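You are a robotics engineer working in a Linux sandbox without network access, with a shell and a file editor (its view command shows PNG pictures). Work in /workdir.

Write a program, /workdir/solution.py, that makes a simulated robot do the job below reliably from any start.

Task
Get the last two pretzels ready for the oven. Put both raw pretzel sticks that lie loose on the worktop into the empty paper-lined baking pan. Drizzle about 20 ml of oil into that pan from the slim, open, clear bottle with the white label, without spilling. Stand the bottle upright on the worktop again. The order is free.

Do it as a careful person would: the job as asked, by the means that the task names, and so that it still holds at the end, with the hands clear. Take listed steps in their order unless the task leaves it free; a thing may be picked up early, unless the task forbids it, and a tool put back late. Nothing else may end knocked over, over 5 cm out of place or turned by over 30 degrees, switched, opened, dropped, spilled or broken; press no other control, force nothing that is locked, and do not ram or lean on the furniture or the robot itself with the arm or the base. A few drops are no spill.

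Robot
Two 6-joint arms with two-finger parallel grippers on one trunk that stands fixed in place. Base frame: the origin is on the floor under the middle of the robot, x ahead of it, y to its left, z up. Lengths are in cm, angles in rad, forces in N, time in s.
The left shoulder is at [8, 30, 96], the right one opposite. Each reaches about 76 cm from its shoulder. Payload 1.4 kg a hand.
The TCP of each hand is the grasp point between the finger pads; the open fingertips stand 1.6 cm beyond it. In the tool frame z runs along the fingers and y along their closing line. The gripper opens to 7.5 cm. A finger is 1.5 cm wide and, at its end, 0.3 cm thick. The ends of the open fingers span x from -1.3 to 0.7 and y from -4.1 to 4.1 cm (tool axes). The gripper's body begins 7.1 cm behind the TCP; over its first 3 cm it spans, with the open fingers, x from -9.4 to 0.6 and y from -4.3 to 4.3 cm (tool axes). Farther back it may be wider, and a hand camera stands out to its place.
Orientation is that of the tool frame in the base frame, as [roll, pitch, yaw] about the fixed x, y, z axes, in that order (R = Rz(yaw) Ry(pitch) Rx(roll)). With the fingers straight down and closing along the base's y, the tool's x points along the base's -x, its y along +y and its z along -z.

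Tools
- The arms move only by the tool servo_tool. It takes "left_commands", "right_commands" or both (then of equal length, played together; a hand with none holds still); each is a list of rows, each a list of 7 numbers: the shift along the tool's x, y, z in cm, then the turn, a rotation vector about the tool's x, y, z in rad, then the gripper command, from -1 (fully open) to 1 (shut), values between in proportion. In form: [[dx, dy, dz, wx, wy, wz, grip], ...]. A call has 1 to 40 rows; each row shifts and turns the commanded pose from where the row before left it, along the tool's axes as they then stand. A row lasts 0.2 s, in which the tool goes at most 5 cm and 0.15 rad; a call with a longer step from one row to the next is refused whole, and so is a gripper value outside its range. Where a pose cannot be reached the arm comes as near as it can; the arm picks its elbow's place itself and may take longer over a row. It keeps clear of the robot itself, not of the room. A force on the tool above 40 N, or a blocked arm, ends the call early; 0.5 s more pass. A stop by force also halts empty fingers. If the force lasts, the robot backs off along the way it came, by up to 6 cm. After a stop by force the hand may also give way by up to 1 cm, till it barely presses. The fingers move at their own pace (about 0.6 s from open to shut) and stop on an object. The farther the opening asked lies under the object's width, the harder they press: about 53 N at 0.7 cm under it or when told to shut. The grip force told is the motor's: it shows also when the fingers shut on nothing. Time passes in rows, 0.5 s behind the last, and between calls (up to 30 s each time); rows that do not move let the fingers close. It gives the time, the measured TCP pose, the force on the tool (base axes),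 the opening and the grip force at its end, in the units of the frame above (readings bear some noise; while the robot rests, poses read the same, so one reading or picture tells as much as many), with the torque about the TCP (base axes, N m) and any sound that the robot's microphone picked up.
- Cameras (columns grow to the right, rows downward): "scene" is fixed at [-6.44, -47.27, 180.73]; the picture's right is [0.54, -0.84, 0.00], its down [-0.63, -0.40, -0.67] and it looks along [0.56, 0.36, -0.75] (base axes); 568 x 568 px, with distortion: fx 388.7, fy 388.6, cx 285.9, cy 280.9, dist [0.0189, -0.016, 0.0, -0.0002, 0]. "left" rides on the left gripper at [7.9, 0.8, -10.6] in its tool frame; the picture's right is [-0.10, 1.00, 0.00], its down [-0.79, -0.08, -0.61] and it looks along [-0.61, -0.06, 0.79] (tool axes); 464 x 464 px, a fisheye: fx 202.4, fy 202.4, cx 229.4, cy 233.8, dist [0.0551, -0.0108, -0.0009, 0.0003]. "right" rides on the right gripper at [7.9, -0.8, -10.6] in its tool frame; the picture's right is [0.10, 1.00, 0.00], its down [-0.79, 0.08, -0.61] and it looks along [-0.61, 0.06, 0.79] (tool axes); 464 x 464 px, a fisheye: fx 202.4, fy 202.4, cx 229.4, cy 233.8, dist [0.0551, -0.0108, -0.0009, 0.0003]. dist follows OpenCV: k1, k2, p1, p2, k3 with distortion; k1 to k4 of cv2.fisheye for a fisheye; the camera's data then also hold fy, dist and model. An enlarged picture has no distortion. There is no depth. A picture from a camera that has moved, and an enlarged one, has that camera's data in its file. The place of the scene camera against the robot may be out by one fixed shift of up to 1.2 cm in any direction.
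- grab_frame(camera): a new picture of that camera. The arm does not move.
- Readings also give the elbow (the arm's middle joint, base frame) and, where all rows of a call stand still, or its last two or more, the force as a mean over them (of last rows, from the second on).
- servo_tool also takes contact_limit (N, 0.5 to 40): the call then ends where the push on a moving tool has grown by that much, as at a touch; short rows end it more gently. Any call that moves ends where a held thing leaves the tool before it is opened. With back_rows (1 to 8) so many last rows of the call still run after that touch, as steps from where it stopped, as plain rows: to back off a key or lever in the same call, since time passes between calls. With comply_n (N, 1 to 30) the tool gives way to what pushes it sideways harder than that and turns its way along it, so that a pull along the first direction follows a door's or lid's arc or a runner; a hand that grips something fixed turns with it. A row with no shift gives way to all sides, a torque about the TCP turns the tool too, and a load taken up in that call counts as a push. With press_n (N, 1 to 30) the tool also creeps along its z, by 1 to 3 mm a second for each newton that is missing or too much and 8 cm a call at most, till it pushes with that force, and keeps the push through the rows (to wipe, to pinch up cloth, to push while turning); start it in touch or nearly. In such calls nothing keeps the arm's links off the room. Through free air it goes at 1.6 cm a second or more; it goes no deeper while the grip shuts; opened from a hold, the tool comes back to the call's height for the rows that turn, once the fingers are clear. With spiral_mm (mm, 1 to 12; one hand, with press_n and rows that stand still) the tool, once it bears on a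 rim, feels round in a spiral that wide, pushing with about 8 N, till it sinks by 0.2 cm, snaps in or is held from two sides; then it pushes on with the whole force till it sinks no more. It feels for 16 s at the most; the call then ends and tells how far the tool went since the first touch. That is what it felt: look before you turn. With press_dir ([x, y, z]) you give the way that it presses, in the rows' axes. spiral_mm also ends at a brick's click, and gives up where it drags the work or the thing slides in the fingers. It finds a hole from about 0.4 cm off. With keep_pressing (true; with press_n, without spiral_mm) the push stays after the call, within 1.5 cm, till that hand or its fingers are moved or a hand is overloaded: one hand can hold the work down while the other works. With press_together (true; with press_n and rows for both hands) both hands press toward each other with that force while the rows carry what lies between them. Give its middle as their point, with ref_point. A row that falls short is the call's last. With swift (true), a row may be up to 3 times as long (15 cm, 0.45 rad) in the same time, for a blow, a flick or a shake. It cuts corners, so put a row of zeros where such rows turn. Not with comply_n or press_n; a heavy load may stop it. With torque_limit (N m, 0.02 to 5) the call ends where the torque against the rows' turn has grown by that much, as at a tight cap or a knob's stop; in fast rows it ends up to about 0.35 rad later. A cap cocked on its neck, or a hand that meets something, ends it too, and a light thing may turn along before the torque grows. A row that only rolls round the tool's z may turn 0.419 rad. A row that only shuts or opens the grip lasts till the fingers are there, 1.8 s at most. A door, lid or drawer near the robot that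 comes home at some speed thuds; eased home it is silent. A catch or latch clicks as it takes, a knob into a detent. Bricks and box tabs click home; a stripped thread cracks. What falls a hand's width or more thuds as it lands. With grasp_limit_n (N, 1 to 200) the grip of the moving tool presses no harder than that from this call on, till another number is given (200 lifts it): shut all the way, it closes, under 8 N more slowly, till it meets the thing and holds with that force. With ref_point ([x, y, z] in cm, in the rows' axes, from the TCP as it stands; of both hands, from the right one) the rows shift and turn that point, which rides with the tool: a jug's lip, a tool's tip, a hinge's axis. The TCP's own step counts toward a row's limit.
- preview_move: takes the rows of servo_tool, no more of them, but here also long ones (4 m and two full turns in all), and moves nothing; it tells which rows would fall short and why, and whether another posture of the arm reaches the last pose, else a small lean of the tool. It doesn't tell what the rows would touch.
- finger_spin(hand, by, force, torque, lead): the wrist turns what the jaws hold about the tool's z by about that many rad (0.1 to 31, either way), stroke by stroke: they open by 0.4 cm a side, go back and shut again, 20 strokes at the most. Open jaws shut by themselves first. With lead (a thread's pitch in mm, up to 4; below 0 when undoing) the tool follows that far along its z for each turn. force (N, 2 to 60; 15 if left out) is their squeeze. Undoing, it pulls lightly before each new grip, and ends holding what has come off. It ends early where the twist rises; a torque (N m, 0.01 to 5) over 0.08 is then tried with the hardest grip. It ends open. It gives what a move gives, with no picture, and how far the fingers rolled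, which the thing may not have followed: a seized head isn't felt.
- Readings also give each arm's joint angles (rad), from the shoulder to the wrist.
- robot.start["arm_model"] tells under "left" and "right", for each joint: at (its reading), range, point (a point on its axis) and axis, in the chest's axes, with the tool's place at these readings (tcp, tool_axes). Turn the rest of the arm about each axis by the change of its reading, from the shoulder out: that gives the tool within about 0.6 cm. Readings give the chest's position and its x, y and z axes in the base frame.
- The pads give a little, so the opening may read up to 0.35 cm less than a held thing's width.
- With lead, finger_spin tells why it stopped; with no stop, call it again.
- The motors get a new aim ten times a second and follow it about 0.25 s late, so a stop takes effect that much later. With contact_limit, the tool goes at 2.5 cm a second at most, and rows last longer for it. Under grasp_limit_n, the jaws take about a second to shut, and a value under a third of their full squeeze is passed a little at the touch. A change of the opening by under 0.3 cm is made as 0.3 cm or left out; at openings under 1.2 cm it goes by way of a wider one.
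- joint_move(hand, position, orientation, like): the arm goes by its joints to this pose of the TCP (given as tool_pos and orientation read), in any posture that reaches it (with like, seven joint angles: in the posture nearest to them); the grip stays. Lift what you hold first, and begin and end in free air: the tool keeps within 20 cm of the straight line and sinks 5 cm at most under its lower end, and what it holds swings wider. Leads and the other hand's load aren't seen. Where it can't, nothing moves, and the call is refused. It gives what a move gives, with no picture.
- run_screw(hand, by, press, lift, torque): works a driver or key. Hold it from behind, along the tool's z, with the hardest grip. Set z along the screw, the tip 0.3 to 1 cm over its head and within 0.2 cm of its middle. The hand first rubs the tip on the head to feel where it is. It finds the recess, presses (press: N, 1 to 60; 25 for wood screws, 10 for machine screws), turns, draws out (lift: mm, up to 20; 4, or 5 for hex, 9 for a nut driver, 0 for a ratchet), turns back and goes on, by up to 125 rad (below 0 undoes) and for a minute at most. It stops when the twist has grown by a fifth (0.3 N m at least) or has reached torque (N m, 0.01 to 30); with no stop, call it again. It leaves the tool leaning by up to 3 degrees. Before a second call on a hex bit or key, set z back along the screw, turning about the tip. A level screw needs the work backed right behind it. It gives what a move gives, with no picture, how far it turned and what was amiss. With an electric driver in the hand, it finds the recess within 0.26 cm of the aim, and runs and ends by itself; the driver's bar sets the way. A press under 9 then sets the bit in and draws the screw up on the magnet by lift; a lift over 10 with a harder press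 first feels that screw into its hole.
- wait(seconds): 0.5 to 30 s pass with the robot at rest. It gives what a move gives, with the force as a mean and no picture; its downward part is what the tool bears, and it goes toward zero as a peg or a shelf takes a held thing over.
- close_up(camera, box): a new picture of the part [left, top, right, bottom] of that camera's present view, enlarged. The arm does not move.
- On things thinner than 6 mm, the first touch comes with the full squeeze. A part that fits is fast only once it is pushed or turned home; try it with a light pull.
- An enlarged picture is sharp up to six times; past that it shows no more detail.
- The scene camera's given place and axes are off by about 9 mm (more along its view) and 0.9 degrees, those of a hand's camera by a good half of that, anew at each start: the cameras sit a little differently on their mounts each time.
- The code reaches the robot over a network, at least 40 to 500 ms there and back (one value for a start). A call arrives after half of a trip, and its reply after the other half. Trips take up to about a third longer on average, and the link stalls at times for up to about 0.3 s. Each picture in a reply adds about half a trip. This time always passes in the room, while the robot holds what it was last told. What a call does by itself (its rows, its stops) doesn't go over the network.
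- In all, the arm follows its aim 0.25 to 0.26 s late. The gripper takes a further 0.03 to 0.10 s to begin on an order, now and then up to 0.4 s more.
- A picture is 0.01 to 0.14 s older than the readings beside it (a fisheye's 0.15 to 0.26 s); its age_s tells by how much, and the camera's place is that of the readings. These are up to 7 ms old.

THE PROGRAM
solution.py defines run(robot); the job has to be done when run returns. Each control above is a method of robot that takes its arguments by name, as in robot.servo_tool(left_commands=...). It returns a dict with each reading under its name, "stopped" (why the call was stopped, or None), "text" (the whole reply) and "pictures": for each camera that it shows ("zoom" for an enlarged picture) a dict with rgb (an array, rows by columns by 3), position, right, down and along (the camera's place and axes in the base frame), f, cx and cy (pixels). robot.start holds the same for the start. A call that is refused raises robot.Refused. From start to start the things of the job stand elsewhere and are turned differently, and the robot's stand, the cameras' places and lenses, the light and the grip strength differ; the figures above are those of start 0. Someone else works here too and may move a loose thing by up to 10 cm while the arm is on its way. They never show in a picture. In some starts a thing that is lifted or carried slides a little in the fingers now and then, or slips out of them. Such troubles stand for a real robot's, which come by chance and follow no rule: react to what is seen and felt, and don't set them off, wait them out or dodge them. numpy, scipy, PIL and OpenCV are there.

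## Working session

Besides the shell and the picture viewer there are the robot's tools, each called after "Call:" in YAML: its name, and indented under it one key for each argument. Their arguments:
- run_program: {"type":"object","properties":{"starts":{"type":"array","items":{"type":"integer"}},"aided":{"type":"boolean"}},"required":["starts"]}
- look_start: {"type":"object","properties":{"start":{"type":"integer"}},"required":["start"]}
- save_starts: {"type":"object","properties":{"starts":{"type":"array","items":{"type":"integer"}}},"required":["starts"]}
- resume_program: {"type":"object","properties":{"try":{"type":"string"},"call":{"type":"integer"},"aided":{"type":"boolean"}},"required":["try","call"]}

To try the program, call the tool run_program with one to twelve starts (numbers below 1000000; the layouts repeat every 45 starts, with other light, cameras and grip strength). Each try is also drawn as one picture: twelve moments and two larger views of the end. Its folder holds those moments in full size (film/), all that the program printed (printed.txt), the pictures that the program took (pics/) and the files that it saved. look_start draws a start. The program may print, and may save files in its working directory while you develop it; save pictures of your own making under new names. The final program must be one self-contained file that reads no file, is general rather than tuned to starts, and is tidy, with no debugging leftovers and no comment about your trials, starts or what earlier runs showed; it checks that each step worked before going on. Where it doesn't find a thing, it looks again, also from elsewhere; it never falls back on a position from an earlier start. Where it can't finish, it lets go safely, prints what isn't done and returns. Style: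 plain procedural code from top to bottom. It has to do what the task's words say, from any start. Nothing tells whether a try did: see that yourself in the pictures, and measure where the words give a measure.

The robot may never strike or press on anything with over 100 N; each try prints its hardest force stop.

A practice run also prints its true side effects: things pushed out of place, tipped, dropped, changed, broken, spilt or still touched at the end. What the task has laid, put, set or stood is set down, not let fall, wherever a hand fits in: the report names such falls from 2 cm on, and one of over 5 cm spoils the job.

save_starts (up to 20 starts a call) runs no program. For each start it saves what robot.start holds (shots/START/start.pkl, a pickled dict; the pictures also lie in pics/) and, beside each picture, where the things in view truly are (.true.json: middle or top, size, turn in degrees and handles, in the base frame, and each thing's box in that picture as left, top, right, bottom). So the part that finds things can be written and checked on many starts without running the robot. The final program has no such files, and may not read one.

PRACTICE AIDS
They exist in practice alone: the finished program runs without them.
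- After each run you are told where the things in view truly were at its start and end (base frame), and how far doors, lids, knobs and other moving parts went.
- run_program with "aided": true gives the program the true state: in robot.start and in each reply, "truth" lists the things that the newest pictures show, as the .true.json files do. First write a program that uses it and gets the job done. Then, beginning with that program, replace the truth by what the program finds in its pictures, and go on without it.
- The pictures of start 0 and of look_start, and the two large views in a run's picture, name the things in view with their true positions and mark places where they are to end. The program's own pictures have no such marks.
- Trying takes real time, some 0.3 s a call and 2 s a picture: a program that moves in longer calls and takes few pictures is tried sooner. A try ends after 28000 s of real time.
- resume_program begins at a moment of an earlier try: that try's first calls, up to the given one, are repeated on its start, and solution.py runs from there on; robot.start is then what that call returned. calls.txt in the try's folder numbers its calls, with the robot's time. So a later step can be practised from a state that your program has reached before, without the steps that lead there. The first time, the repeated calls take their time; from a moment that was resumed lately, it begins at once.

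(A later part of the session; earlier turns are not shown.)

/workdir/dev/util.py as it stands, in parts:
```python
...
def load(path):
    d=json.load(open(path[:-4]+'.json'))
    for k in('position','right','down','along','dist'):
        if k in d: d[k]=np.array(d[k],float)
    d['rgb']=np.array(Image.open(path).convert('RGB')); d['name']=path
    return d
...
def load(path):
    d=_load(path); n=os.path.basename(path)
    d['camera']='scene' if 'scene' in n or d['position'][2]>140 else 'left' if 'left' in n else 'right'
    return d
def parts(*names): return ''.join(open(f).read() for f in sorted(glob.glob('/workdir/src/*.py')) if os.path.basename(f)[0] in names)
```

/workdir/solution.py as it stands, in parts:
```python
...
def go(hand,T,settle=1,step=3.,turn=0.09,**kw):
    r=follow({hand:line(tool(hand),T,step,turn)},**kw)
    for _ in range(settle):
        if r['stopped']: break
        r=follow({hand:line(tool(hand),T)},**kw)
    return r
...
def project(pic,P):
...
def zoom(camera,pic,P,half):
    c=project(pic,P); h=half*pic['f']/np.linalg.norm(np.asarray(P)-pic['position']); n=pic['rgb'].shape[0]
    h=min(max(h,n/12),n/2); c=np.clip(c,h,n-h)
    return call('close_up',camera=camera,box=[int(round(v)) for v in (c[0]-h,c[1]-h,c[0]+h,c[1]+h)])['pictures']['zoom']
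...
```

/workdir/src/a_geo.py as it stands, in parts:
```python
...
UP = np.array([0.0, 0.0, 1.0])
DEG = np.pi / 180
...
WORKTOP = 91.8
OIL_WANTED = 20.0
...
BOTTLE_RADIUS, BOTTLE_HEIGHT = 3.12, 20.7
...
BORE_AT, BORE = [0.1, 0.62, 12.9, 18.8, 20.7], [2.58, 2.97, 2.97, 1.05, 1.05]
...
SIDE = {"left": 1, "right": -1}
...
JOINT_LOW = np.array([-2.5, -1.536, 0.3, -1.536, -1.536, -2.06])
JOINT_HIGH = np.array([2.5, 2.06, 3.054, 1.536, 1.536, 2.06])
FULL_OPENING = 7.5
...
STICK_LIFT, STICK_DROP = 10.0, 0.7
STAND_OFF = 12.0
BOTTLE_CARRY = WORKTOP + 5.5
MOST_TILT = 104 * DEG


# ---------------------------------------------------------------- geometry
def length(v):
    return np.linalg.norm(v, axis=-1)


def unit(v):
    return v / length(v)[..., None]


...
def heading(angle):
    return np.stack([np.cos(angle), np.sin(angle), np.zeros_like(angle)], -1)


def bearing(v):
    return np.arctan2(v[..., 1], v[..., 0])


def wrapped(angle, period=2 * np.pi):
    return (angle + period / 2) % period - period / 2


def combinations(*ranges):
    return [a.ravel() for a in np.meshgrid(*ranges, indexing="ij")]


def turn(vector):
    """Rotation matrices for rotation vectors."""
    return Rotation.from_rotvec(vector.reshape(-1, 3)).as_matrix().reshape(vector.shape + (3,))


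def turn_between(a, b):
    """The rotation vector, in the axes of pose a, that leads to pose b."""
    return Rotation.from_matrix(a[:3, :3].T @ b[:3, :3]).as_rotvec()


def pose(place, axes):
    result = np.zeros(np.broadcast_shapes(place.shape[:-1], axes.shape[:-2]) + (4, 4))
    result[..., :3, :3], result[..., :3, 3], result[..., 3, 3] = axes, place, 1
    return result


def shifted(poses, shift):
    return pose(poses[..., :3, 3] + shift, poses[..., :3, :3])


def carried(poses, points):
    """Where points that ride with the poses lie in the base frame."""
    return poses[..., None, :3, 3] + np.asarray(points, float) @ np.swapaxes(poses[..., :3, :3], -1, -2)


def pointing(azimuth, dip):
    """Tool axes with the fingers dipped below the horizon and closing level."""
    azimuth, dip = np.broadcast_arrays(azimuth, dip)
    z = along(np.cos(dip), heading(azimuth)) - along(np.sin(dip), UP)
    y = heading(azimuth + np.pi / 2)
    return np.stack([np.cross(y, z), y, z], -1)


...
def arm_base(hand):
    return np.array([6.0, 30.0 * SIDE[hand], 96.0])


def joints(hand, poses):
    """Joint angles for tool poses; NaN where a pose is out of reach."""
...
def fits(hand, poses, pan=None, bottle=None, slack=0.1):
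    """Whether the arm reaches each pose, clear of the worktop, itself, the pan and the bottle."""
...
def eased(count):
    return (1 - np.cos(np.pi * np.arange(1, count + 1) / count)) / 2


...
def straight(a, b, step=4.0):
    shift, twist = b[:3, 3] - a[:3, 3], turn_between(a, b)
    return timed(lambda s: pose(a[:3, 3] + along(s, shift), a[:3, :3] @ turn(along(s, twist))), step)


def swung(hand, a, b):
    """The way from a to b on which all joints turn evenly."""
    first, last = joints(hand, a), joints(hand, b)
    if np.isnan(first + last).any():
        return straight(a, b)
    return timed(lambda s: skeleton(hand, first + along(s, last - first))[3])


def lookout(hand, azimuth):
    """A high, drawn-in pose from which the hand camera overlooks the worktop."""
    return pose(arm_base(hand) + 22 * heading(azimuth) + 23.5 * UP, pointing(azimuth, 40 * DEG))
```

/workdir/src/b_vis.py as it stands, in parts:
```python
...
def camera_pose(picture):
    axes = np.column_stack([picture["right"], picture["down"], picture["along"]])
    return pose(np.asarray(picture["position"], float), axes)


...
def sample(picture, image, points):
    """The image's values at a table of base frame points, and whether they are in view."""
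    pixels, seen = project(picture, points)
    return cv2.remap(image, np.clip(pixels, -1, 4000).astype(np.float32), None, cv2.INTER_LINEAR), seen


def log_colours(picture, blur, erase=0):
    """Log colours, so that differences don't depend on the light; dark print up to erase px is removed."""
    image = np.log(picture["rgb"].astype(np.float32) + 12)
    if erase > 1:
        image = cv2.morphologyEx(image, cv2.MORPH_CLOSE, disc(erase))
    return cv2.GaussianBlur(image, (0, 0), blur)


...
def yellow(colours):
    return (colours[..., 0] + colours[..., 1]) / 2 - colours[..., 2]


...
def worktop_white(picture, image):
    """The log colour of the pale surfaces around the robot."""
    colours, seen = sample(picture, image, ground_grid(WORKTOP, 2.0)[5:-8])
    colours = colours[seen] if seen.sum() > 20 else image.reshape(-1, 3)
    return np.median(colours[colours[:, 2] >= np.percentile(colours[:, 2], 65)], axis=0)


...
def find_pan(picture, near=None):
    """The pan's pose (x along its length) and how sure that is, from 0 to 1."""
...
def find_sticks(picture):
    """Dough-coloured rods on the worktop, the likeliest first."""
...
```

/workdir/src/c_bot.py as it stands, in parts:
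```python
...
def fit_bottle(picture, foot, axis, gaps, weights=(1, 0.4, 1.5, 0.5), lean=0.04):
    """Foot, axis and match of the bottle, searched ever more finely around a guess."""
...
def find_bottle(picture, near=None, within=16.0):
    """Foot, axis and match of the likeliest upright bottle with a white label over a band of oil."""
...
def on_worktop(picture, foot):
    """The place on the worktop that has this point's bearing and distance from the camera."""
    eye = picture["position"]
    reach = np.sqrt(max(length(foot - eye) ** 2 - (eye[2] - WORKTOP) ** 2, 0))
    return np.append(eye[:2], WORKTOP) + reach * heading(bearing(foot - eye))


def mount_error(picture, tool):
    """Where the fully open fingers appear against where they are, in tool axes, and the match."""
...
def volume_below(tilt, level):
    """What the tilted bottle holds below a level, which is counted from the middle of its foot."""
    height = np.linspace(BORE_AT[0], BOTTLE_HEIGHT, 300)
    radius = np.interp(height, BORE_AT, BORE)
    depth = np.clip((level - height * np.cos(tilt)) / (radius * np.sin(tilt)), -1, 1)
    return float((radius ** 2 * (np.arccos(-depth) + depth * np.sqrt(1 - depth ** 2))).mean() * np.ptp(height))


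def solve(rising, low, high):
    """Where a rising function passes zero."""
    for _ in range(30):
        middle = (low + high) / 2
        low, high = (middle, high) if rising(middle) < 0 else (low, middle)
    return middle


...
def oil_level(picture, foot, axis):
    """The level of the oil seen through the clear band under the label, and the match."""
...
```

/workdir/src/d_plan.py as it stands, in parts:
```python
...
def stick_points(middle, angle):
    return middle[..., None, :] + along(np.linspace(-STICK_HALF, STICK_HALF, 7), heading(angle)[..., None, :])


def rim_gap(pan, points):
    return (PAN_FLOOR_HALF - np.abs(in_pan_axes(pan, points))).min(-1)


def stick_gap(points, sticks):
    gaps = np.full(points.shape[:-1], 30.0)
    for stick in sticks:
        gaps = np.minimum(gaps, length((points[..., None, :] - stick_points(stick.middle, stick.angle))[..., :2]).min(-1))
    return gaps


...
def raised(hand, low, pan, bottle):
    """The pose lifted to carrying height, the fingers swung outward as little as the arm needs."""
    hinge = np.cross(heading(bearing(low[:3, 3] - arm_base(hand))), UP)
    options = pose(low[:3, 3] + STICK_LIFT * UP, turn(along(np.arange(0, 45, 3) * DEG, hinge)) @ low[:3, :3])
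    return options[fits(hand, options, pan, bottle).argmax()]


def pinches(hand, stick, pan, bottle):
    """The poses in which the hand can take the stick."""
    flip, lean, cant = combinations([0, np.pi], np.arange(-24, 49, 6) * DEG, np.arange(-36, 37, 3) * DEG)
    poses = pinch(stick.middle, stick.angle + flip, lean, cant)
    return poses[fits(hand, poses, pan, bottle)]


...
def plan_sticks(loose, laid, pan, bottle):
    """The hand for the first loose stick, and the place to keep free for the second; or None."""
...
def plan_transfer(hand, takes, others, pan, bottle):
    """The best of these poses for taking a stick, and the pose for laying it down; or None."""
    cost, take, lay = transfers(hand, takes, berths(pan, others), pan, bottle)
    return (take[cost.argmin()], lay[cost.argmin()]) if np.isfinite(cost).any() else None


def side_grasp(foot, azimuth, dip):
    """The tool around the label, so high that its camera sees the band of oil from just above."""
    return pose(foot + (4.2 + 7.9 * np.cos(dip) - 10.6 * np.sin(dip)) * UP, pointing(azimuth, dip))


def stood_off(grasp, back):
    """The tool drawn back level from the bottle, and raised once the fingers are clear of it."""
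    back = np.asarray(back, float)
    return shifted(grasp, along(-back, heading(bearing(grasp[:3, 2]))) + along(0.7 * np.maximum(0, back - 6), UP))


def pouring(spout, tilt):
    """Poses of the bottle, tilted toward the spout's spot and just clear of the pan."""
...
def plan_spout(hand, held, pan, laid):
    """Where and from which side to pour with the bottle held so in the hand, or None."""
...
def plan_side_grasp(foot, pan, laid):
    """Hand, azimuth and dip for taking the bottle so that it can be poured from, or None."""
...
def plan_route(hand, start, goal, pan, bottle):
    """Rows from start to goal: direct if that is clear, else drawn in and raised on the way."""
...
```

```bash
cd /workdir && cat > src/e_move.py <<'EOF'
# ---------------------------------------------------------------- moving and looking

def order(job, control, **arguments):
    reply = getattr(job.robot, control)(**arguments)
    if "left_tool_pos" in reply:
        job.reading = reply
    return reply


def tool(job, hand):
    axes = Rotation.from_euler("xyz", job.reading[hand + "_orientation"]).as_matrix()
    return pose(np.array(job.reading[hand + "_tool_pos"], float), axes)


def is_at(job, hand, goal):
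    now = tool(job, hand)
    return length(now[:3, 3] - goal[:3, 3]) < 3 and length(turn_between(now, goal)) < 0.2


def follow(job, paths, **options):
    """Lead the hands through their poses, one a row, and say whether they got to the end."""
    count = max(len(path) for path in paths.values())
    paths = {hand: [tool(job, hand), *path] + [path[-1]] * (count - len(path)) for hand, path in paths.items()}
    for first in range(0, count, 40):
        rows = {}
        for hand, path in paths.items():
            grip = 1 - 2 * job.opening[hand] / FULL_OPENING
            rows[hand + "_commands"] = [np.hstack([(b - a)[:3, 3] @ a[:3, :3], turn_between(a, b), grip]).tolist()
                                        for a, b in zip(path[first:first + 40], path[first + 1:])]
        if order(job, "servo_tool", **rows, **options)["stopped"]:
            return False
        if not all(is_at(job, hand, path[min(first + 40, count)]) for hand, path in paths.items()):
            return False
    return True


def glide(job, hand, goal, step=3.0):
    return follow(job, {hand: straight(tool(job, hand), goal, step)})


def travel(job, goals):
    """Bring the hands to their goals by clear routes, going on where an arm only fell short."""
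    for _ in range(3):
        if follow(job, {hand: plan_route(hand, tool(job, hand), goal, job.pan, job.bottle) for hand, goal in goals.items()}):
            return True
        if job.reading["stopped"]:
            break
    return False


def set_opening(job, hand, opening, **options):
    job.opening[hand] = opening
    return follow(job, {hand: [tool(job, hand)]}, **options)


def touch_down(job, hand, force):
    """Sink until the hand, or what it holds, bears lightly on what is under it."""
    now = tool(job, hand)
    return follow(job, {hand: [now] * 8}, press_n=force, press_dir=(-now[2, :3]).tolist())


def rise(job):
    """Both hands go straight up, clear of the worktop's edge, and on to a lookout."""
    paths = {}
    for hand in SIDE:
        now = tool(job, hand)
        azimuth = bearing(now[:3, 3] - arm_base(hand))
        up = pose(np.append(now[:2, 3], max(now[2, 3], WORKTOP + 13)), pointing(azimuth, 70 * DEG))
        paths[hand] = np.concatenate([straight(now, up), swung(hand, up, lookout(hand, azimuth))])
    follow(job, paths)


def make_room(job, hand):
    """The other arm turns outward."""
    other = "left" if hand == "right" else "right"
    travel(job, {other: lookout(other, SIDE[other] * 10 * DEG)})


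def look(job, camera, box=None):
    """A new picture, or an enlarged part of the view, with the camera's place corrected for its mount."""
    if box is None:
        picture = order(job, "grab_frame", camera=camera)["pictures"][camera]
    else:
        picture = order(job, "close_up", camera=camera, box=box)["pictures"]["zoom"]
    picture = dict(picture, camera=camera)
    if camera in job.mount:
        picture["position"] = picture["position"] - tool(job, camera)[:3, :3] @ job.mount[camera]
    return picture


def box_around(picture, point, radius):
    size = len(picture["rgb"])
    half = np.clip(radius * picture["f"] / length(point - picture["position"]), size / 12, size / 2)
    middle = np.clip(project(picture, point)[0], half, size - half)
    return np.concatenate([middle - half, middle + half]).astype(int).tolist()


EOF
cat > src/f_job.py <<'EOF'
# ---------------------------------------------------------------- looking the worktop over

def same_pan(a, b, within):
    return length(a[:3, 3] - b[:3, 3]) < within and abs(wrapped(bearing(a[:3, 0]) - bearing(b[:3, 0]), np.pi)) < 0.25


def agreed_pan(sightings):
    """The mean pose of the sightings that back each other best, or None."""
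    groups = [[(pan, sure) for pan, sure in sightings if sure > 0 and same_pan(pan, first, 10)] for first, _ in sightings]
    group = max(groups, key=lambda members: sum(sure for _, sure in members))
    if sum(sure for _, sure in group) < 0.4:
        return None
    pans, weights = np.array([pan for pan, _ in group]), np.array([sure for _, sure in group]) ** 2
    yaw = bearing(weights @ heading(2 * bearing(pans[:, :3, 0]))) / 2
    return pose(np.average(pans[:, :3, 3], axis=0, weights=weights), turn(yaw * UP))


def within_reach(point):
    return min(length(point - arm_base(hand)) for hand in SIDE) < 72


def lies_in(pan, stick):
    return rim_gap(pan, stick_points(stick.middle, stick.angle)[1:-1]).min() > 0


def sight_bottle(job, picture, near=None):
    """Foot and axis of the bottle, confirmed in an enlarged picture; or None."""
    foot, axis, match = find_bottle(picture, near)
    if match < 0.3:
        return None
    enlarged = look(job, picture["camera"], box_around(picture, foot + 5 * axis, 8))
    foot, axis, match = fit_bottle(enlarged, foot, axis, (0.3, 0.12, 0.05))
    return (foot, axis) if match > 0.45 else None


def survey(job, view):
    """Look from both lookouts and the scene camera for the pan, the sticks and the bottle."""
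    travel(job, {hand: lookout(hand, azimuth * DEG) for hand, azimuth in zip(SIDE, VIEWS[view % len(VIEWS)])})
    pictures = [look(job, camera) for camera in ("right", "left", "scene")]
    for picture in pictures[:2]:
        hand = picture["camera"]
        if hand not in job.mount:
            shift, match = mount_error(picture, tool(job, hand))
            if match > 0.55:
                job.mount[hand] = shift

    sightings = [find_pan(picture) for picture in pictures]
    job.pan = agreed_pan(sightings)
    if job.pan is None:
        return False

    choices = []
    for picture, (pan, sure) in zip(pictures, sightings):
        offset = (job.pan - pan)[:3, 3] * (sure > 0.2 and same_pan(pan, job.pan, 10))
        sticks = [stick for stick in find_sticks(picture) if within_reach(stick.middle)]
        for stick in sticks:
            stick.middle = stick.middle + offset
        choices.append([stick for stick in sticks if stick_gap(stick.middle, job.not_dough) > 3])
    sticks = max(choices, key=lambda found: sum(1 / (3 + stick.odd) for stick in found[:2]))
    inside = [stick for stick in sticks if lies_in(job.pan, stick) and stick.odd < 7]
    if len(inside) > len(job.laid):
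        job.laid = inside[:2]
    job.loose = [stick for stick in sticks if not lies_in(job.pan, stick)][:2 - len(job.laid)]

    for picture in pictures[:2]:
        found = sight_bottle(job, picture)
        if found and within_reach(on_worktop(picture, found[0])):
            job.bottle = on_worktop(picture, found[0])
            break
    return True


def check_pan(job, picture):
    """Correct the pan's pose from a nearer picture."""
    pan, sure = find_pan(picture, job.pan)
    if sure > 0.4:
        job.pan = pan


# ---------------------------------------------------------------- the sticks

def spot_stick(picture, place, within):
    """The stick that lies nearest to the place, or None."""
    sticks = [stick for stick in find_sticks(picture) if length(stick.middle - place) < within]
    return min(sticks, key=lambda stick: length(stick.middle - place) + stick.odd / 2, default=None)


def line_up(job, hand, stick, kept):
    """Bring the open fingers close over the stick; gives the poses for taking and laying it, or None."""
    for _ in range(5):
        plan = plan_transfer(hand, pinches(hand, stick, job.pan, job.bottle), job.laid + kept, job.pan, job.bottle)
        if plan is None or not travel(job, {hand: raised(hand, plan[0], job.pan, job.bottle)}):
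            return None
        take, lay = plan
        near = np.clip(WORKTOP + 14 - carried(take, [[7.9, 0, -10.6]])[0, 2], 3.5, STICK_LIFT)
        for allowed in (3.0, 1.5):
            seen = spot_stick(look(job, hand), stick.middle, 16)
            if seen is None or lies_in(job.pan, seen):
                return None
            twist = wrapped(seen.angle - stick.angle, np.pi)
            miss = length(seen.middle - stick.middle) + 5 * abs(twist)
            take = pose(seen.middle, turn(twist * UP)) @ shifted(take, -stick.middle)
            stick = seen
            if miss > allowed or not fits(hand, take, job.pan, job.bottle, 0.03):
                break
            if allowed < 2:
                return take, lay
            over = shifted(take, near * UP)
            job.opening[hand] = 5.0
            if not glide(job, hand, over if fits(hand, over, slack=0.03) else raised(hand, take, job.pan, job.bottle)):
                return None
    return None


def pick_stick(job, hand, take):
    """Set the fingertips on the worktop on both sides of the stick, and pinch it gently."""
    if not (glide(job, hand, shifted(take, 1.5 * UP)) and glide(job, hand, shifted(take, 0.6 * UP))):
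        return False
    touch_down(job, hand, 2)
    job.touched = tool(job, hand)[2, 3] - take[2, 3]
    job.opening[hand] = 3.2
    follow(job, {hand: [shifted(tool(job, hand), (0.2 - 0.9 * abs(take[2, 1])) * UP)]}, grasp_limit_n=5)
    job.opening[hand] = 1.8
    return follow(job, {hand: [tool(job, hand)] * 4})


def holds_stick(job, hand, picture):
    """Whether there is dough between the fingertips."""
    image = log_colours(picture, 1.0)
    x, y = combinations([0.5, 1.0, 1.5, 2.0], [-0.3, 0, 0.3])
    colours, _ = sample(picture, image, carried(tool(job, hand), np.column_stack([x, y, 0 * x]))[None])
    return 0.11 < np.median(yellow(colours - worktop_white(picture, image))) < 0.85


def lay_stick(job, hand, take, lay, kept):
    """Carry the stick over the pan and lay it down there; says whether it lies there."""
    travel(job, {hand: raised(hand, lay, job.pan, job.bottle)})
    picture = look(job, hand)
    if not holds_stick(job, hand, picture):
        return False
    check_pan(job, picture)
    angle = bearing(lay[:3, 1]) + np.pi / 2
    if rim_gap(job.pan, stick_points(lay[:3, 3], angle)).min() < 2:
        lay = (plan_transfer(hand, take[None], job.laid + kept, job.pan, job.bottle) or (take, lay))[1]
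        travel(job, {hand: raised(hand, lay, job.pan, job.bottle)})
    low = shifted(lay, (STICK_DROP + np.clip(job.touched, -1, 1) / 2) * UP)
    glide(job, hand, low, 2.0)
    set_opening(job, hand, 4.2)
    glide(job, hand, raised(hand, lay, job.pan, job.bottle))
    job.opening[hand] = FULL_OPENING
    stick = spot_stick(look(job, hand), lay[:3, 3], 5)
    if stick is None or not lies_in(job.pan, stick):
        return False
    job.laid.append(stick)
    return True


def move_stick(job):
    """One try at bringing the first loose stick into the pan."""
    plan = plan_sticks(job.loose, job.laid, job.pan, job.bottle)
    if plan is None:
        return False
    hand, kept = plan
    make_room(job, hand)
    poses = line_up(job, hand, job.loose[0], kept)
    done = False
    if poses:
        take, lay = poses
        pinched = pick_stick(job, hand, take) and holds_stick(job, hand, look(job, hand))
        if not pinched:
            set_opening(job, hand, 4.2)
        glide(job, hand, raised(hand, take, job.pan, job.bottle))
        done = pinched and lay_stick(job, hand, take, lay, kept)
    job.opening[hand] = FULL_OPENING
    return done


# ---------------------------------------------------------------- the bottle

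def standing(foot, axis, azimuth):
    """The pose of a bottle with this foot and axis, its x toward the azimuth."""
    y = unit(np.cross(axis, heading(azimuth)))
    return pose(foot, np.column_stack([np.cross(y, axis), y, axis]))


def holds_bottle(job, hand):
    return abs(job.reading[hand + "_opening"] - 2 * BOTTLE_RADIUS) < 0.7


def track_bottle(job, hold):
    """An enlarged picture of the held bottle's foot, with foot and axis; notes any sliding in the fingers."""
    picture = look(job, hold.hand, hold.box)
    camera = camera_pose(picture)
    known = camera @ hold.seen
    foot, axis, match = fit_bottle(picture, known[:3, 3], known[:3, 2], (0.1, 0.04), (1, 0, 1.5, 0), 0.02)
    if match < 0.5 or length(foot - known[:3, 3]) > 0.15:
        foot, axis, match = fit_bottle(picture, known[:3, 3], known[:3, 2], (0.6, 0.25, 0.1, 0.04), (1, 0, 1.5, 0), 0.06)
    if match > 0.4 and (length(foot - known[:3, 3]) > 0.08 or length(axis - known[:3, 2]) > 0.02):
        known = pose(foot, turn(np.cross(known[:3, 2], axis)) @ known[:3, :3])
        hold.seen = np.linalg.inv(camera) @ known
    hold.held = np.linalg.inv(tool(job, hold.hand)) @ known
    return picture, known[:3, 3], known[:3, 2]


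def take_bottle(job):
    """Close in on the bottle, looking at each step, and grip it; gives the hold, or None."""
    for _ in range(4):
        plan = plan_side_grasp(job.bottle, job.pan, job.laid)
        if plan is None:
            return None
        hand, azimuth, dip = plan
        make_room(job, hand)
        grasp = side_grasp(job.bottle, azimuth, dip)
        if not travel(job, {hand: stood_off(grasp, STAND_OFF)}):
            return None
        for back, ahead, allowed in ((STAND_OFF, 6.0, 3.0), (6.0, 2.5, 1.5), (2.5, 0.0, 1.0)):
            found = sight_bottle(job, look(job, hand), job.bottle)
            if found is None:
                glide(job, hand, stood_off(grasp, STAND_OFF))
                return None
            bottle = standing(*found, azimuth)
            aim = bottle @ side_grasp(np.zeros(3), 0.0, dip)
            aim[2, 3] = np.clip(aim[2, 3], grasp[2, 3] - 1, grasp[2, 3] + 1)
            job.bottle = np.append(aim[:2, 3], WORKTOP)
            if length(aim[:3, 3] - grasp[:3, 3]) > allowed:
                glide(job, hand, stood_off(grasp, STAND_OFF))
                break
            grasp = aim
            if not (glide(job, hand, stood_off(grasp, ahead + 0.5), 2.0) and glide(job, hand, stood_off(grasp, ahead))):
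                glide(job, hand, stood_off(grasp, STAND_OFF))
                return None
        else:
            job.opening[hand] = 0.0
            follow(job, {hand: [tool(job, hand)] * 6}, grasp_limit_n=30)
            if not holds_bottle(job, hand):
                let_go(job, hand)
                return None
            picture = look(job, hand)
            hold = SimpleNamespace(hand=hand, home=bottle, seen=np.linalg.inv(camera_pose(picture)) @ bottle,
                                   box=box_around(picture, carried(bottle, [2 * UP])[0], 4.6))
            track_bottle(job, hold)
            hold.home = tool(job, hand) @ hold.held
            return hold
    return None


def let_go(job, hand):
    """Open the fingers and draw them back from the bottle."""
    set_opening(job, hand, FULL_OPENING)
    now = tool(job, hand)
    return follow(job, {hand: np.concatenate([straight(now, stood_off(now, 6), 2.0),
                                              straight(stood_off(now, 6), stood_off(now, STAND_OFF))])})


def carry_bottle(job, hold, bottles):
    """Lead the held bottle through these poses by straight ways."""
    stops = [tool(job, hold.hand), *(np.array(bottles) @ np.linalg.inv(hold.held))]
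    arrived = follow(job, {hold.hand: np.concatenate([straight(a, b, 3.0) for a, b in zip(stops, stops[1:])])})
    return arrived and holds_bottle(job, hold.hand)


def tilt_bottle(job, hold, tilt, stay=0, pace=5 * DEG):
    """Tilt the bottle over the spout's spot, and keep it so for some rows."""
    tilts = hold.tilt + (tilt - hold.tilt) * eased(max(2, int(np.ceil(1.6 * abs(tilt - hold.tilt) / pace))))
    path = pouring(hold.spout, np.append(tilts, [tilt] * stay)) @ np.linalg.inv(hold.held)
    arrived = follow(job, {hold.hand: path})
    hold.tilt = np.arccos(np.clip((tool(job, hold.hand) @ hold.held)[2, 2], -1, 1))
    return arrived and holds_bottle(job, hold.hand)


def read_gauge(job, hold):
    """Tilt and level of the oil at rest, from two pictures that agree; or None."""
    levels = []
    for _ in range(5):
        order(job, "wait", seconds=1.0)
        picture, foot, axis = track_bottle(job, hold)
        level, match = oil_level(picture, foot, axis)
        if match > 0.6:
            if levels and abs(level - levels[-1]) < 0.04:
                return np.arccos(axis[2]), (level + levels[-1]) / 2
            levels.append(level)
    return None


def head_of(volume, tilt):
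    """How far the oil stands above the lip."""
    level = solve(lambda guess: volume_below(tilt, guess) - volume, -10, 20)
    return level - BOTTLE_HEIGHT * np.cos(tilt) + BORE[-1] * np.sin(tilt)


def outflow(volume, tilt, seconds):
    """What runs out at this tilt in this time."""
    head = head_of(volume, tilt)
    fall = (head - head_of(volume - 10, tilt)) / 10
    poured = 0.0
    for _ in range(30):
        poured += 13 * max(0, head - fall * poured - 0.27) ** 2.2 * seconds / 30
    return poured


def drizzle(job, hold):
    """Pour in portions, gauging what is left in the bottle after each."""
    readings = []
    for tilt in (68, 74, 80):
        if not tilt_bottle(job, hold, tilt * DEG):
            return
        readings.append(read_gauge(job, hold))
    readings = [r for r in readings if r]
    if not readings:
        return
    (low, low_level), (high, high_level) = readings[0], readings[-1]
    error = 0.0
    if len(readings) > 1:
        error = solve(lambda e: volume_below(high + e, high_level) - volume_below(low + e, low_level), -8 * DEG, 8 * DEG)
    gauge_tilt = low
    if not tilt_bottle(job, hold, gauge_tilt):
        return
    reading = read_gauge(job, hold)
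    if not reading:
        return
    full = volume = volume_below(reading[0] + error, reading[1])
    lead, share = error, 0.45
    for _ in range(6):
        missing = OIL_WANTED - job.poured
        if missing < 1.5:
            break
        tilt = solve(lambda t: outflow(volume, t + lead, 3.0) - share * missing, 70 * DEG, MOST_TILT)
        if not (tilt_bottle(job, hold, tilt - 7 * DEG) and tilt_bottle(job, hold, tilt, 12)):
            return
        tilt = hold.tilt
        if not tilt_bottle(job, hold, gauge_tilt, pace=7 * DEG):
            return
        reading = read_gauge(job, hold)
        if not reading:
            return
        left = volume_below(reading[0] + error, reading[1])
        lead = solve(lambda e: outflow(volume, tilt + e, 3.0) - max(volume - left, 0.3), -12 * DEG, 12 * DEG)
        share = 1.0 if volume - left > 2 else 0.6
        volume, job.poured = left, full - left


def stand_bottle(job, hold):
    """Set the bottle down where it stood, and let go."""
    hand = hold.hand
    lifted = shifted(hold.home, (BOTTLE_CARRY - WORKTOP) * UP)
    carry_bottle(job, hold, [lifted])
    track_bottle(job, hold)
    carry_bottle(job, hold, [shifted(hold.home, 0.8 * UP)])
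    touch_down(job, hand, 3)
    let_go(job, hand)
    return sight_bottle(job, look(job, hand), hold.home[:3, 3]) is not None


def use_bottle(job):
    """One try at pouring the oil and standing the bottle back."""
    hold = take_bottle(job)
    if hold is None:
        return
    job.bottle_stands = False
    hold.spout, hold.tilt = plan_spout(hold.hand, hold.held, job.pan, job.laid), 0.0
    if hold.spout:
        if carry_bottle(job, hold, [shifted(hold.home, (BOTTLE_CARRY - WORKTOP) * UP), pouring(hold.spout, np.array(0.0))]):
            track_bottle(job, hold)
            drizzle(job, hold)
            tilt_bottle(job, hold, 0.0, pace=7 * DEG)
    if holds_bottle(job, hold.hand):
        job.bottle_stands = stand_bottle(job, hold)
    else:
        let_go(job, hold.hand)


# ---------------------------------------------------------------- the job

def run(robot):
    job = SimpleNamespace(robot=robot, reading=robot.start, opening=dict.fromkeys(SIDE, FULL_OPENING), mount={},
                          pan=None, bottle=None, loose=[], laid=[], not_dough=[], poured=0.0, bottle_stands=True)
    rise(job)
    view = 0
    for _ in range(8):
        if len(job.laid) == 2:
            break
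        if not (survey(job, view) and job.loose and move_stick(job)):
            view += 1
    for view in range(4):
        if job.poured > 0 or not job.bottle_stands:
            break
        job.bottle = None
        if survey(job, view + 1) and job.bottle is not None:
            use_bottle(job)
    travel(job, {hand: lookout(hand, 0.0) for hand in SIDE})
    print("Sticks in the pan: %d. Oil poured: %.1f ml. Bottle stands: %s." % (len(job.laid), job.poured, job.bottle_stands))
EOF
python3 - <<'EOF'
import re
s=open('/workdir/src/a_geo.py').read()
s=s.replace("MOST_TILT = 104 * DEG\n","MOST_TILT = 104 * DEG\nVIEWS = [(-25, 10), (-40, -15), (-5, 35), (-55, -40), (15, 20)]\n")
open('/workdir/src/a_geo.py','w').write(s)
EOF
cat > dev/wrap.py <<'EOF'


# ---- development log
import pickle as _pickle, sys as _sys, time as _time, traceback as _tb
_LOG = []
def _plain(v):
    if isinstance(v, dict): return {k: _plain(x) for k, x in v.items() if k not in ('rgb', 'robot', 'reading', 'arm_model')}
    if isinstance(v, SimpleNamespace): return SimpleNamespace(**_plain(vars(v)))
    if isinstance(v, (list, tuple)): return [_plain(x) for x in v]
    if isinstance(v, np.ndarray): return v.copy()
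    if callable(v): return None
    return v
def _trace(name):
    f = globals()[name]
    def g(*a, **k):
        callers = [x.name for x in _tb.extract_stack()[:-1] if x.name not in ('g', '<listcomp>', '<genexpr>', '<lambda>')][-4:]
        t = _time.process_time()
        r = f(*a, **k)
        _LOG.append(dict(f=name, by=callers, a=_plain(a[1:] if name == 'order' else a), k=_plain(k), r=_plain(r), cpu=_time.process_time() - t))
        return r
    globals()[name] = g
for _n in ('order look find_pan find_sticks find_bottle fit_bottle mount_error oil_level holds_stick survey line_up pick_stick lay_stick '
           'move_stick take_bottle track_bottle read_gauge tilt_bottle drizzle stand_bottle sight_bottle plan_sticks plan_transfer plan_side_grasp').split():
    if _n in globals(): _trace(_n)
_run = run
def run(robot):
    t = _time.time()
    _LOG.append(dict(f='start', by=[], a=[], k={}, r=_plain(robot.start), cpu=0))
    try: _run(robot)
    except Exception: print(_tb.format_exc()[-700:])
    finally:
        _pickle.dump(_LOG, open('log.pkl', 'wb')); print('real %.0f s' % (_time.time() - t))
EOF
cat > mk.sh <<'EOF'
#!/bin/bash
cd /workdir
if [ "$1" = final ]; then cat src/*.py > solution.py; else cat src/*.py dev/wrap.py $1 > solution.py; fi
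python3 -m py_compile solution.py && wc -l solution.py
EOF
chmod +x mk.sh; ./mk.sh
cat > dev/t11.py <<'EOF'
import sys; sys.path.insert(0,'dev')
from util import *; import time
exec(parts('a','b','c','d','e','f'))
# rise feasibility
for s in range(45):
    S=pickle.load(open(f'shots/{s}/start.pkl','rb')); job=SimpleNamespace(reading=S)
    for hand in SIDE:
        now = tool(job, hand)
        azimuth = bearing(now[:3, 3] - arm_base(hand))
        up = pose(np.append(now[:2, 3], max(now[2, 3], WORKTOP + 13)), pointing(azimuth, 70 * DEG))
        p = np.concatenate([straight(now, up), swung(hand, up, lookout(hand, azimuth))])
        q=joints(hand,p); m=np.minimum(q-JOINT_LOW,JOINT_HIGH-q).min()
        if not m>0.05 or s<2: print(s,hand,len(p),round(m,2))
# gauge
for run in('007','009'):
  for f in sorted(glob.glob(f'runs/{run}_start0/pics/*zoom.png')):
    p=load(f); p['camera']='right'; C=camera_pose(p)
    if abs(p['f']-530.4)>1: continue
    b=C[:3,:3]@np.array([.87,-6.74,11.54])+C[:3,3]; a=C[:3,:3]@unit(np.array([-.071,.955,.287])); tilt=np.arccos(a[2]); t0=time.time()
    f2,a2,m=fit_bottle(p,b,a,(0.1,0.04),(1,0,1.5,0),0.02)
    f3,a3,m3=fit_bottle(p,b+[.3,.3,-.5],a,(0.6,.25,0.1,0.04),(1,0,1.5,0),0.06)
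    o='%s %s tilt %.1f fit %s %s %.2f | %.2f %.3f %.2f'%(run,f[-12:-9],tilt/DEG,np.round((f2-b)@C[:3,:3],2),np.round((a2-a)@C[:3,:3]/DEG,1),m,length(f3-f2),length(a3-a2),m3)
    if tilt>.7:
        lev,q=oil_level(p,b,a); l2,q2=oil_level(p,f2,a2); o+=' level %.2f q %.2f V %.1f  refit V %.1f'%(lev,q,volume_below(tilt,lev),volume_below(np.arccos(a2[2]),l2))
    print(o,'%.1fs'%(time.time()-t0))
EOF
python3 dev/t11.py
```

```text
1250 solution.py
0 left 14 0.22
0 right 14 0.22
1 left 12 0.06
1 right 18 0.0
2 left 12 0.03
2 right 18 0.01
3 left 12 0.02
3 right 18 0.01
4 left 12 0.03
4 right 18 0.01
8 left 12 0.02
8 right 18 0.01
11 left 12 0.02
11 right 18 0.01
13 left 12 0.03
13 right 18 0.01
14 left 12 0.03
14 right 18 0.01
15 left 12 0.03
15 right 18 0.01
16 left 12 0.03
16 right 18 0.01
17 left 18 0.01
19 left 18 0.01
20 left 12 0.03
20 right 18 0.01
21 left 18 0.01
22 left 12 0.03
22 right 18 0.01
23 left 12 0.03
23 right 18 0.01
24 left 12 0.04
24 right 18 0.01
25 left 12 0.03
25 right 18 0.01
26 left 12 0.03
26 right 18 0.01
28 left 12 0.03
28 right 18 -0.0
30 left 12 0.01
30 right 18 0.01
31 left 12 0.02
31 right 18 0.01
32 left 12 0.03
32 right 18 0.0
35 left 12 0.02
35 right 18 0.01
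37 left 12 0.03
37 right 18 0.01
38 left 12 0.03
38 right 18 0.01
40 left 12 0.03
40 right 18 0.01
41 left 12 0.02
41 right 18 0.01
42 left 12 0.02
42 right 18 0.01
43 left 12 0.03
43 right 18 0.01
44 right 18 0.01
007 035 tilt 2.0 fit [ 0.1  -0.03  0.19] [-0.8  0.2 -0.7] 0.79 | 0.45 0.022 0.51 1.1s
007 037 tilt 15.3 fit [ 0.08 -0.04  0.13] [-0.4  0.1 -0.3] 0.75 | 0.07 0.013 0.74 1.2s
007 040 tilt 30.6 fit [ 0.08  0.02 -0.  ] [-1.  -0.  -0.2] 0.71 | 0.02 0.006 0.72 1.0s
007 042 tilt 30.6 fit [0.08 0.02 0.01] [-1.   0.  -0.3] 0.72 | 0.02 0.002 0.72 1.0s
007 044 tilt 45.7 fit [ 0.05  0.   -0.04] [-0.6 -0.1  0.1] 0.62 | 0.47 0.022 0.59 level 1.87 q 0.60 V 70.4  refit V 40.8 2.2s
007 047 tilt 60.4 fit [ 0.03 -0.04  0.23] [-0.9  0.3 -1.2] 0.57 | 0.19 0.002 0.58 level 1.30 q 0.68 V 75.7  refit V 75.2 1.7s
007 049 tilt 60.4 fit [ 0.03 -0.05  0.24] [-0.7  0.3 -1.2] 0.58 | 0.02 0.008 0.57 level 1.31 q 0.67 V 75.9  refit V 75.6 1.7s
007 051 tilt 71.1 fit [ 0.07 -0.02  0.05] [-1.1 -0.  -0.2] 0.56 | 0.01 0.004 0.56 level 0.59 q 0.85 V 77.0  refit V 74.9 2.0s
007 054 tilt 80.8 fit [ 0.1  -0.02  0.03] [-1.2 -0.1 -0. ] 0.54 | 0.02 0.007 0.54 level -0.37 q 0.79 V 75.8  refit V 73.4 1.6s
007 056 tilt 86.5 fit [ 0.07 -0.03  0.07] [-0.9  0.1 -0.4] 0.52 | 0.06 0.018 0.54 level -1.88 q 0.89 V 23.3  refit V 24.7 2.1s
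009 035 tilt 2.1 fit [ 0.11 -0.04  0.17] [-0.8  0.1 -0.5] 0.78 | 0.28 0.031 0.75 0.9s
009 038 tilt 54.8 fit [ 0.02 -0.07  0.21] [-0.9  0.1 -0.5] 0.58 | 0.20 0.022 0.60 level 1.11 q 0.58 V 56.1  refit V 55.5 2.5s
009 040 tilt 66.2 fit [ 0.03 -0.1   0.19] [-0.7 -0.1  0. ] 0.56 | 0.00 0.001 0.56 level 0.96 q 0.88 V 76.9  refit V 75.6 1.7s
009 042 tilt 75.6 fit [ 0.01 -0.05  0.17] [-0.5  0.2 -0.8] 0.53 | 0.19 0.030 0.53 level 0.18 q 0.81 V 76.2  refit V 76.1 1.7s
009 047 tilt 67.6 fit [ 0.04 -0.1   0.14] [-1.  -0.2  0.2] 0.57 | 0.00 0.002 0.58 level 0.13 q 0.64 V 44.9  refit V 44.1 2.3s
009 049 tilt 67.6 fit [-0.   -0.08  0.12] [-0.5 -0.1  0.2] 0.59 | 0.02 0.005 0.58 level 0.85 q 0.84 V 76.5  refit V 73.9 1.6s
009 054 tilt 67.6 fit [ 0.06 -0.12  0.18] [-1.4 -0.2  0.3] 0.58 | 0.02 0.005 0.58 level 0.14 q 0.67 V 45.7  refit V 44.5 1.5s
009 056 tilt 67.6 fit [ 0.04 -0.12  0.14] [-1.  -0.3  0.7] 0.58 | 0.08 0.007 0.56 level 0.84 q 0.85 V 76.2  refit V 71.2 1.5s
009 061 tilt 66.7 fit [ 0.05 -0.09  0.21] [-1.2  0.  -0.4] 0.57 | 0.01 0.001 0.58 level 0.14 q 0.66 V 43.3  refit V 42.6 1.7s
009 064 tilt 66.7 fit [ 0.06 -0.1   0.2 ] [-1.4 -0.1 -0.1] 0.57 | 0.02 0.005 0.58 level 0.82 q 0.86 V 72.1  refit V 69.6 1.5s
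009 066 tilt 56.1 fit [ 0.01 -0.06  0.19] [-0.6  0.1 -0.5] 0.59 | 0.23 0.009 0.57 level 1.16 q 0.62 V 60.4  refit V 60.1 1.7s
```

```bash
cd /workdir && python3 - <<'EOF'
s=open('src/f_job.py').read()
old=s[s.index("    foot, axis, match = fit_bottle(picture, known[:3, 3], known[:3, 2], (0.1, 0.04)"):s.index("        known = pose(foot, turn(np.cross(known")]
new='''    foot, axis, match = fit_bottle(picture, known[:3, 3], known[:3, 2], (0.1, 0.04), (1, 0, 1.5, 0), 0.02)
    if match < 0.45 or length(foot - known[:3, 3]) > 0.3:
        foot, axis, match = max((foot, axis, match), key=lambda fit: fit[2], *[
            fit_bottle(picture, known[:3, 3], known[:3, 2], (0.6, 0.25, 0.1, 0.04), (1, 0, 1.5, 0), 0.06)])
    if match > 0.4 and (hold.held is None or length(foot - known[:3, 3]) > 0.35 or length(axis - known[:3, 2]) > 0.04):
'''
s=s.replace(old,new).replace("SimpleNamespace(hand=hand, home=bottle,","SimpleNamespace(hand=hand, held=None,")
open('src/f_job.py','w').write(s)
EOF
./mk.sh
```

```text
1251 solution.py
```

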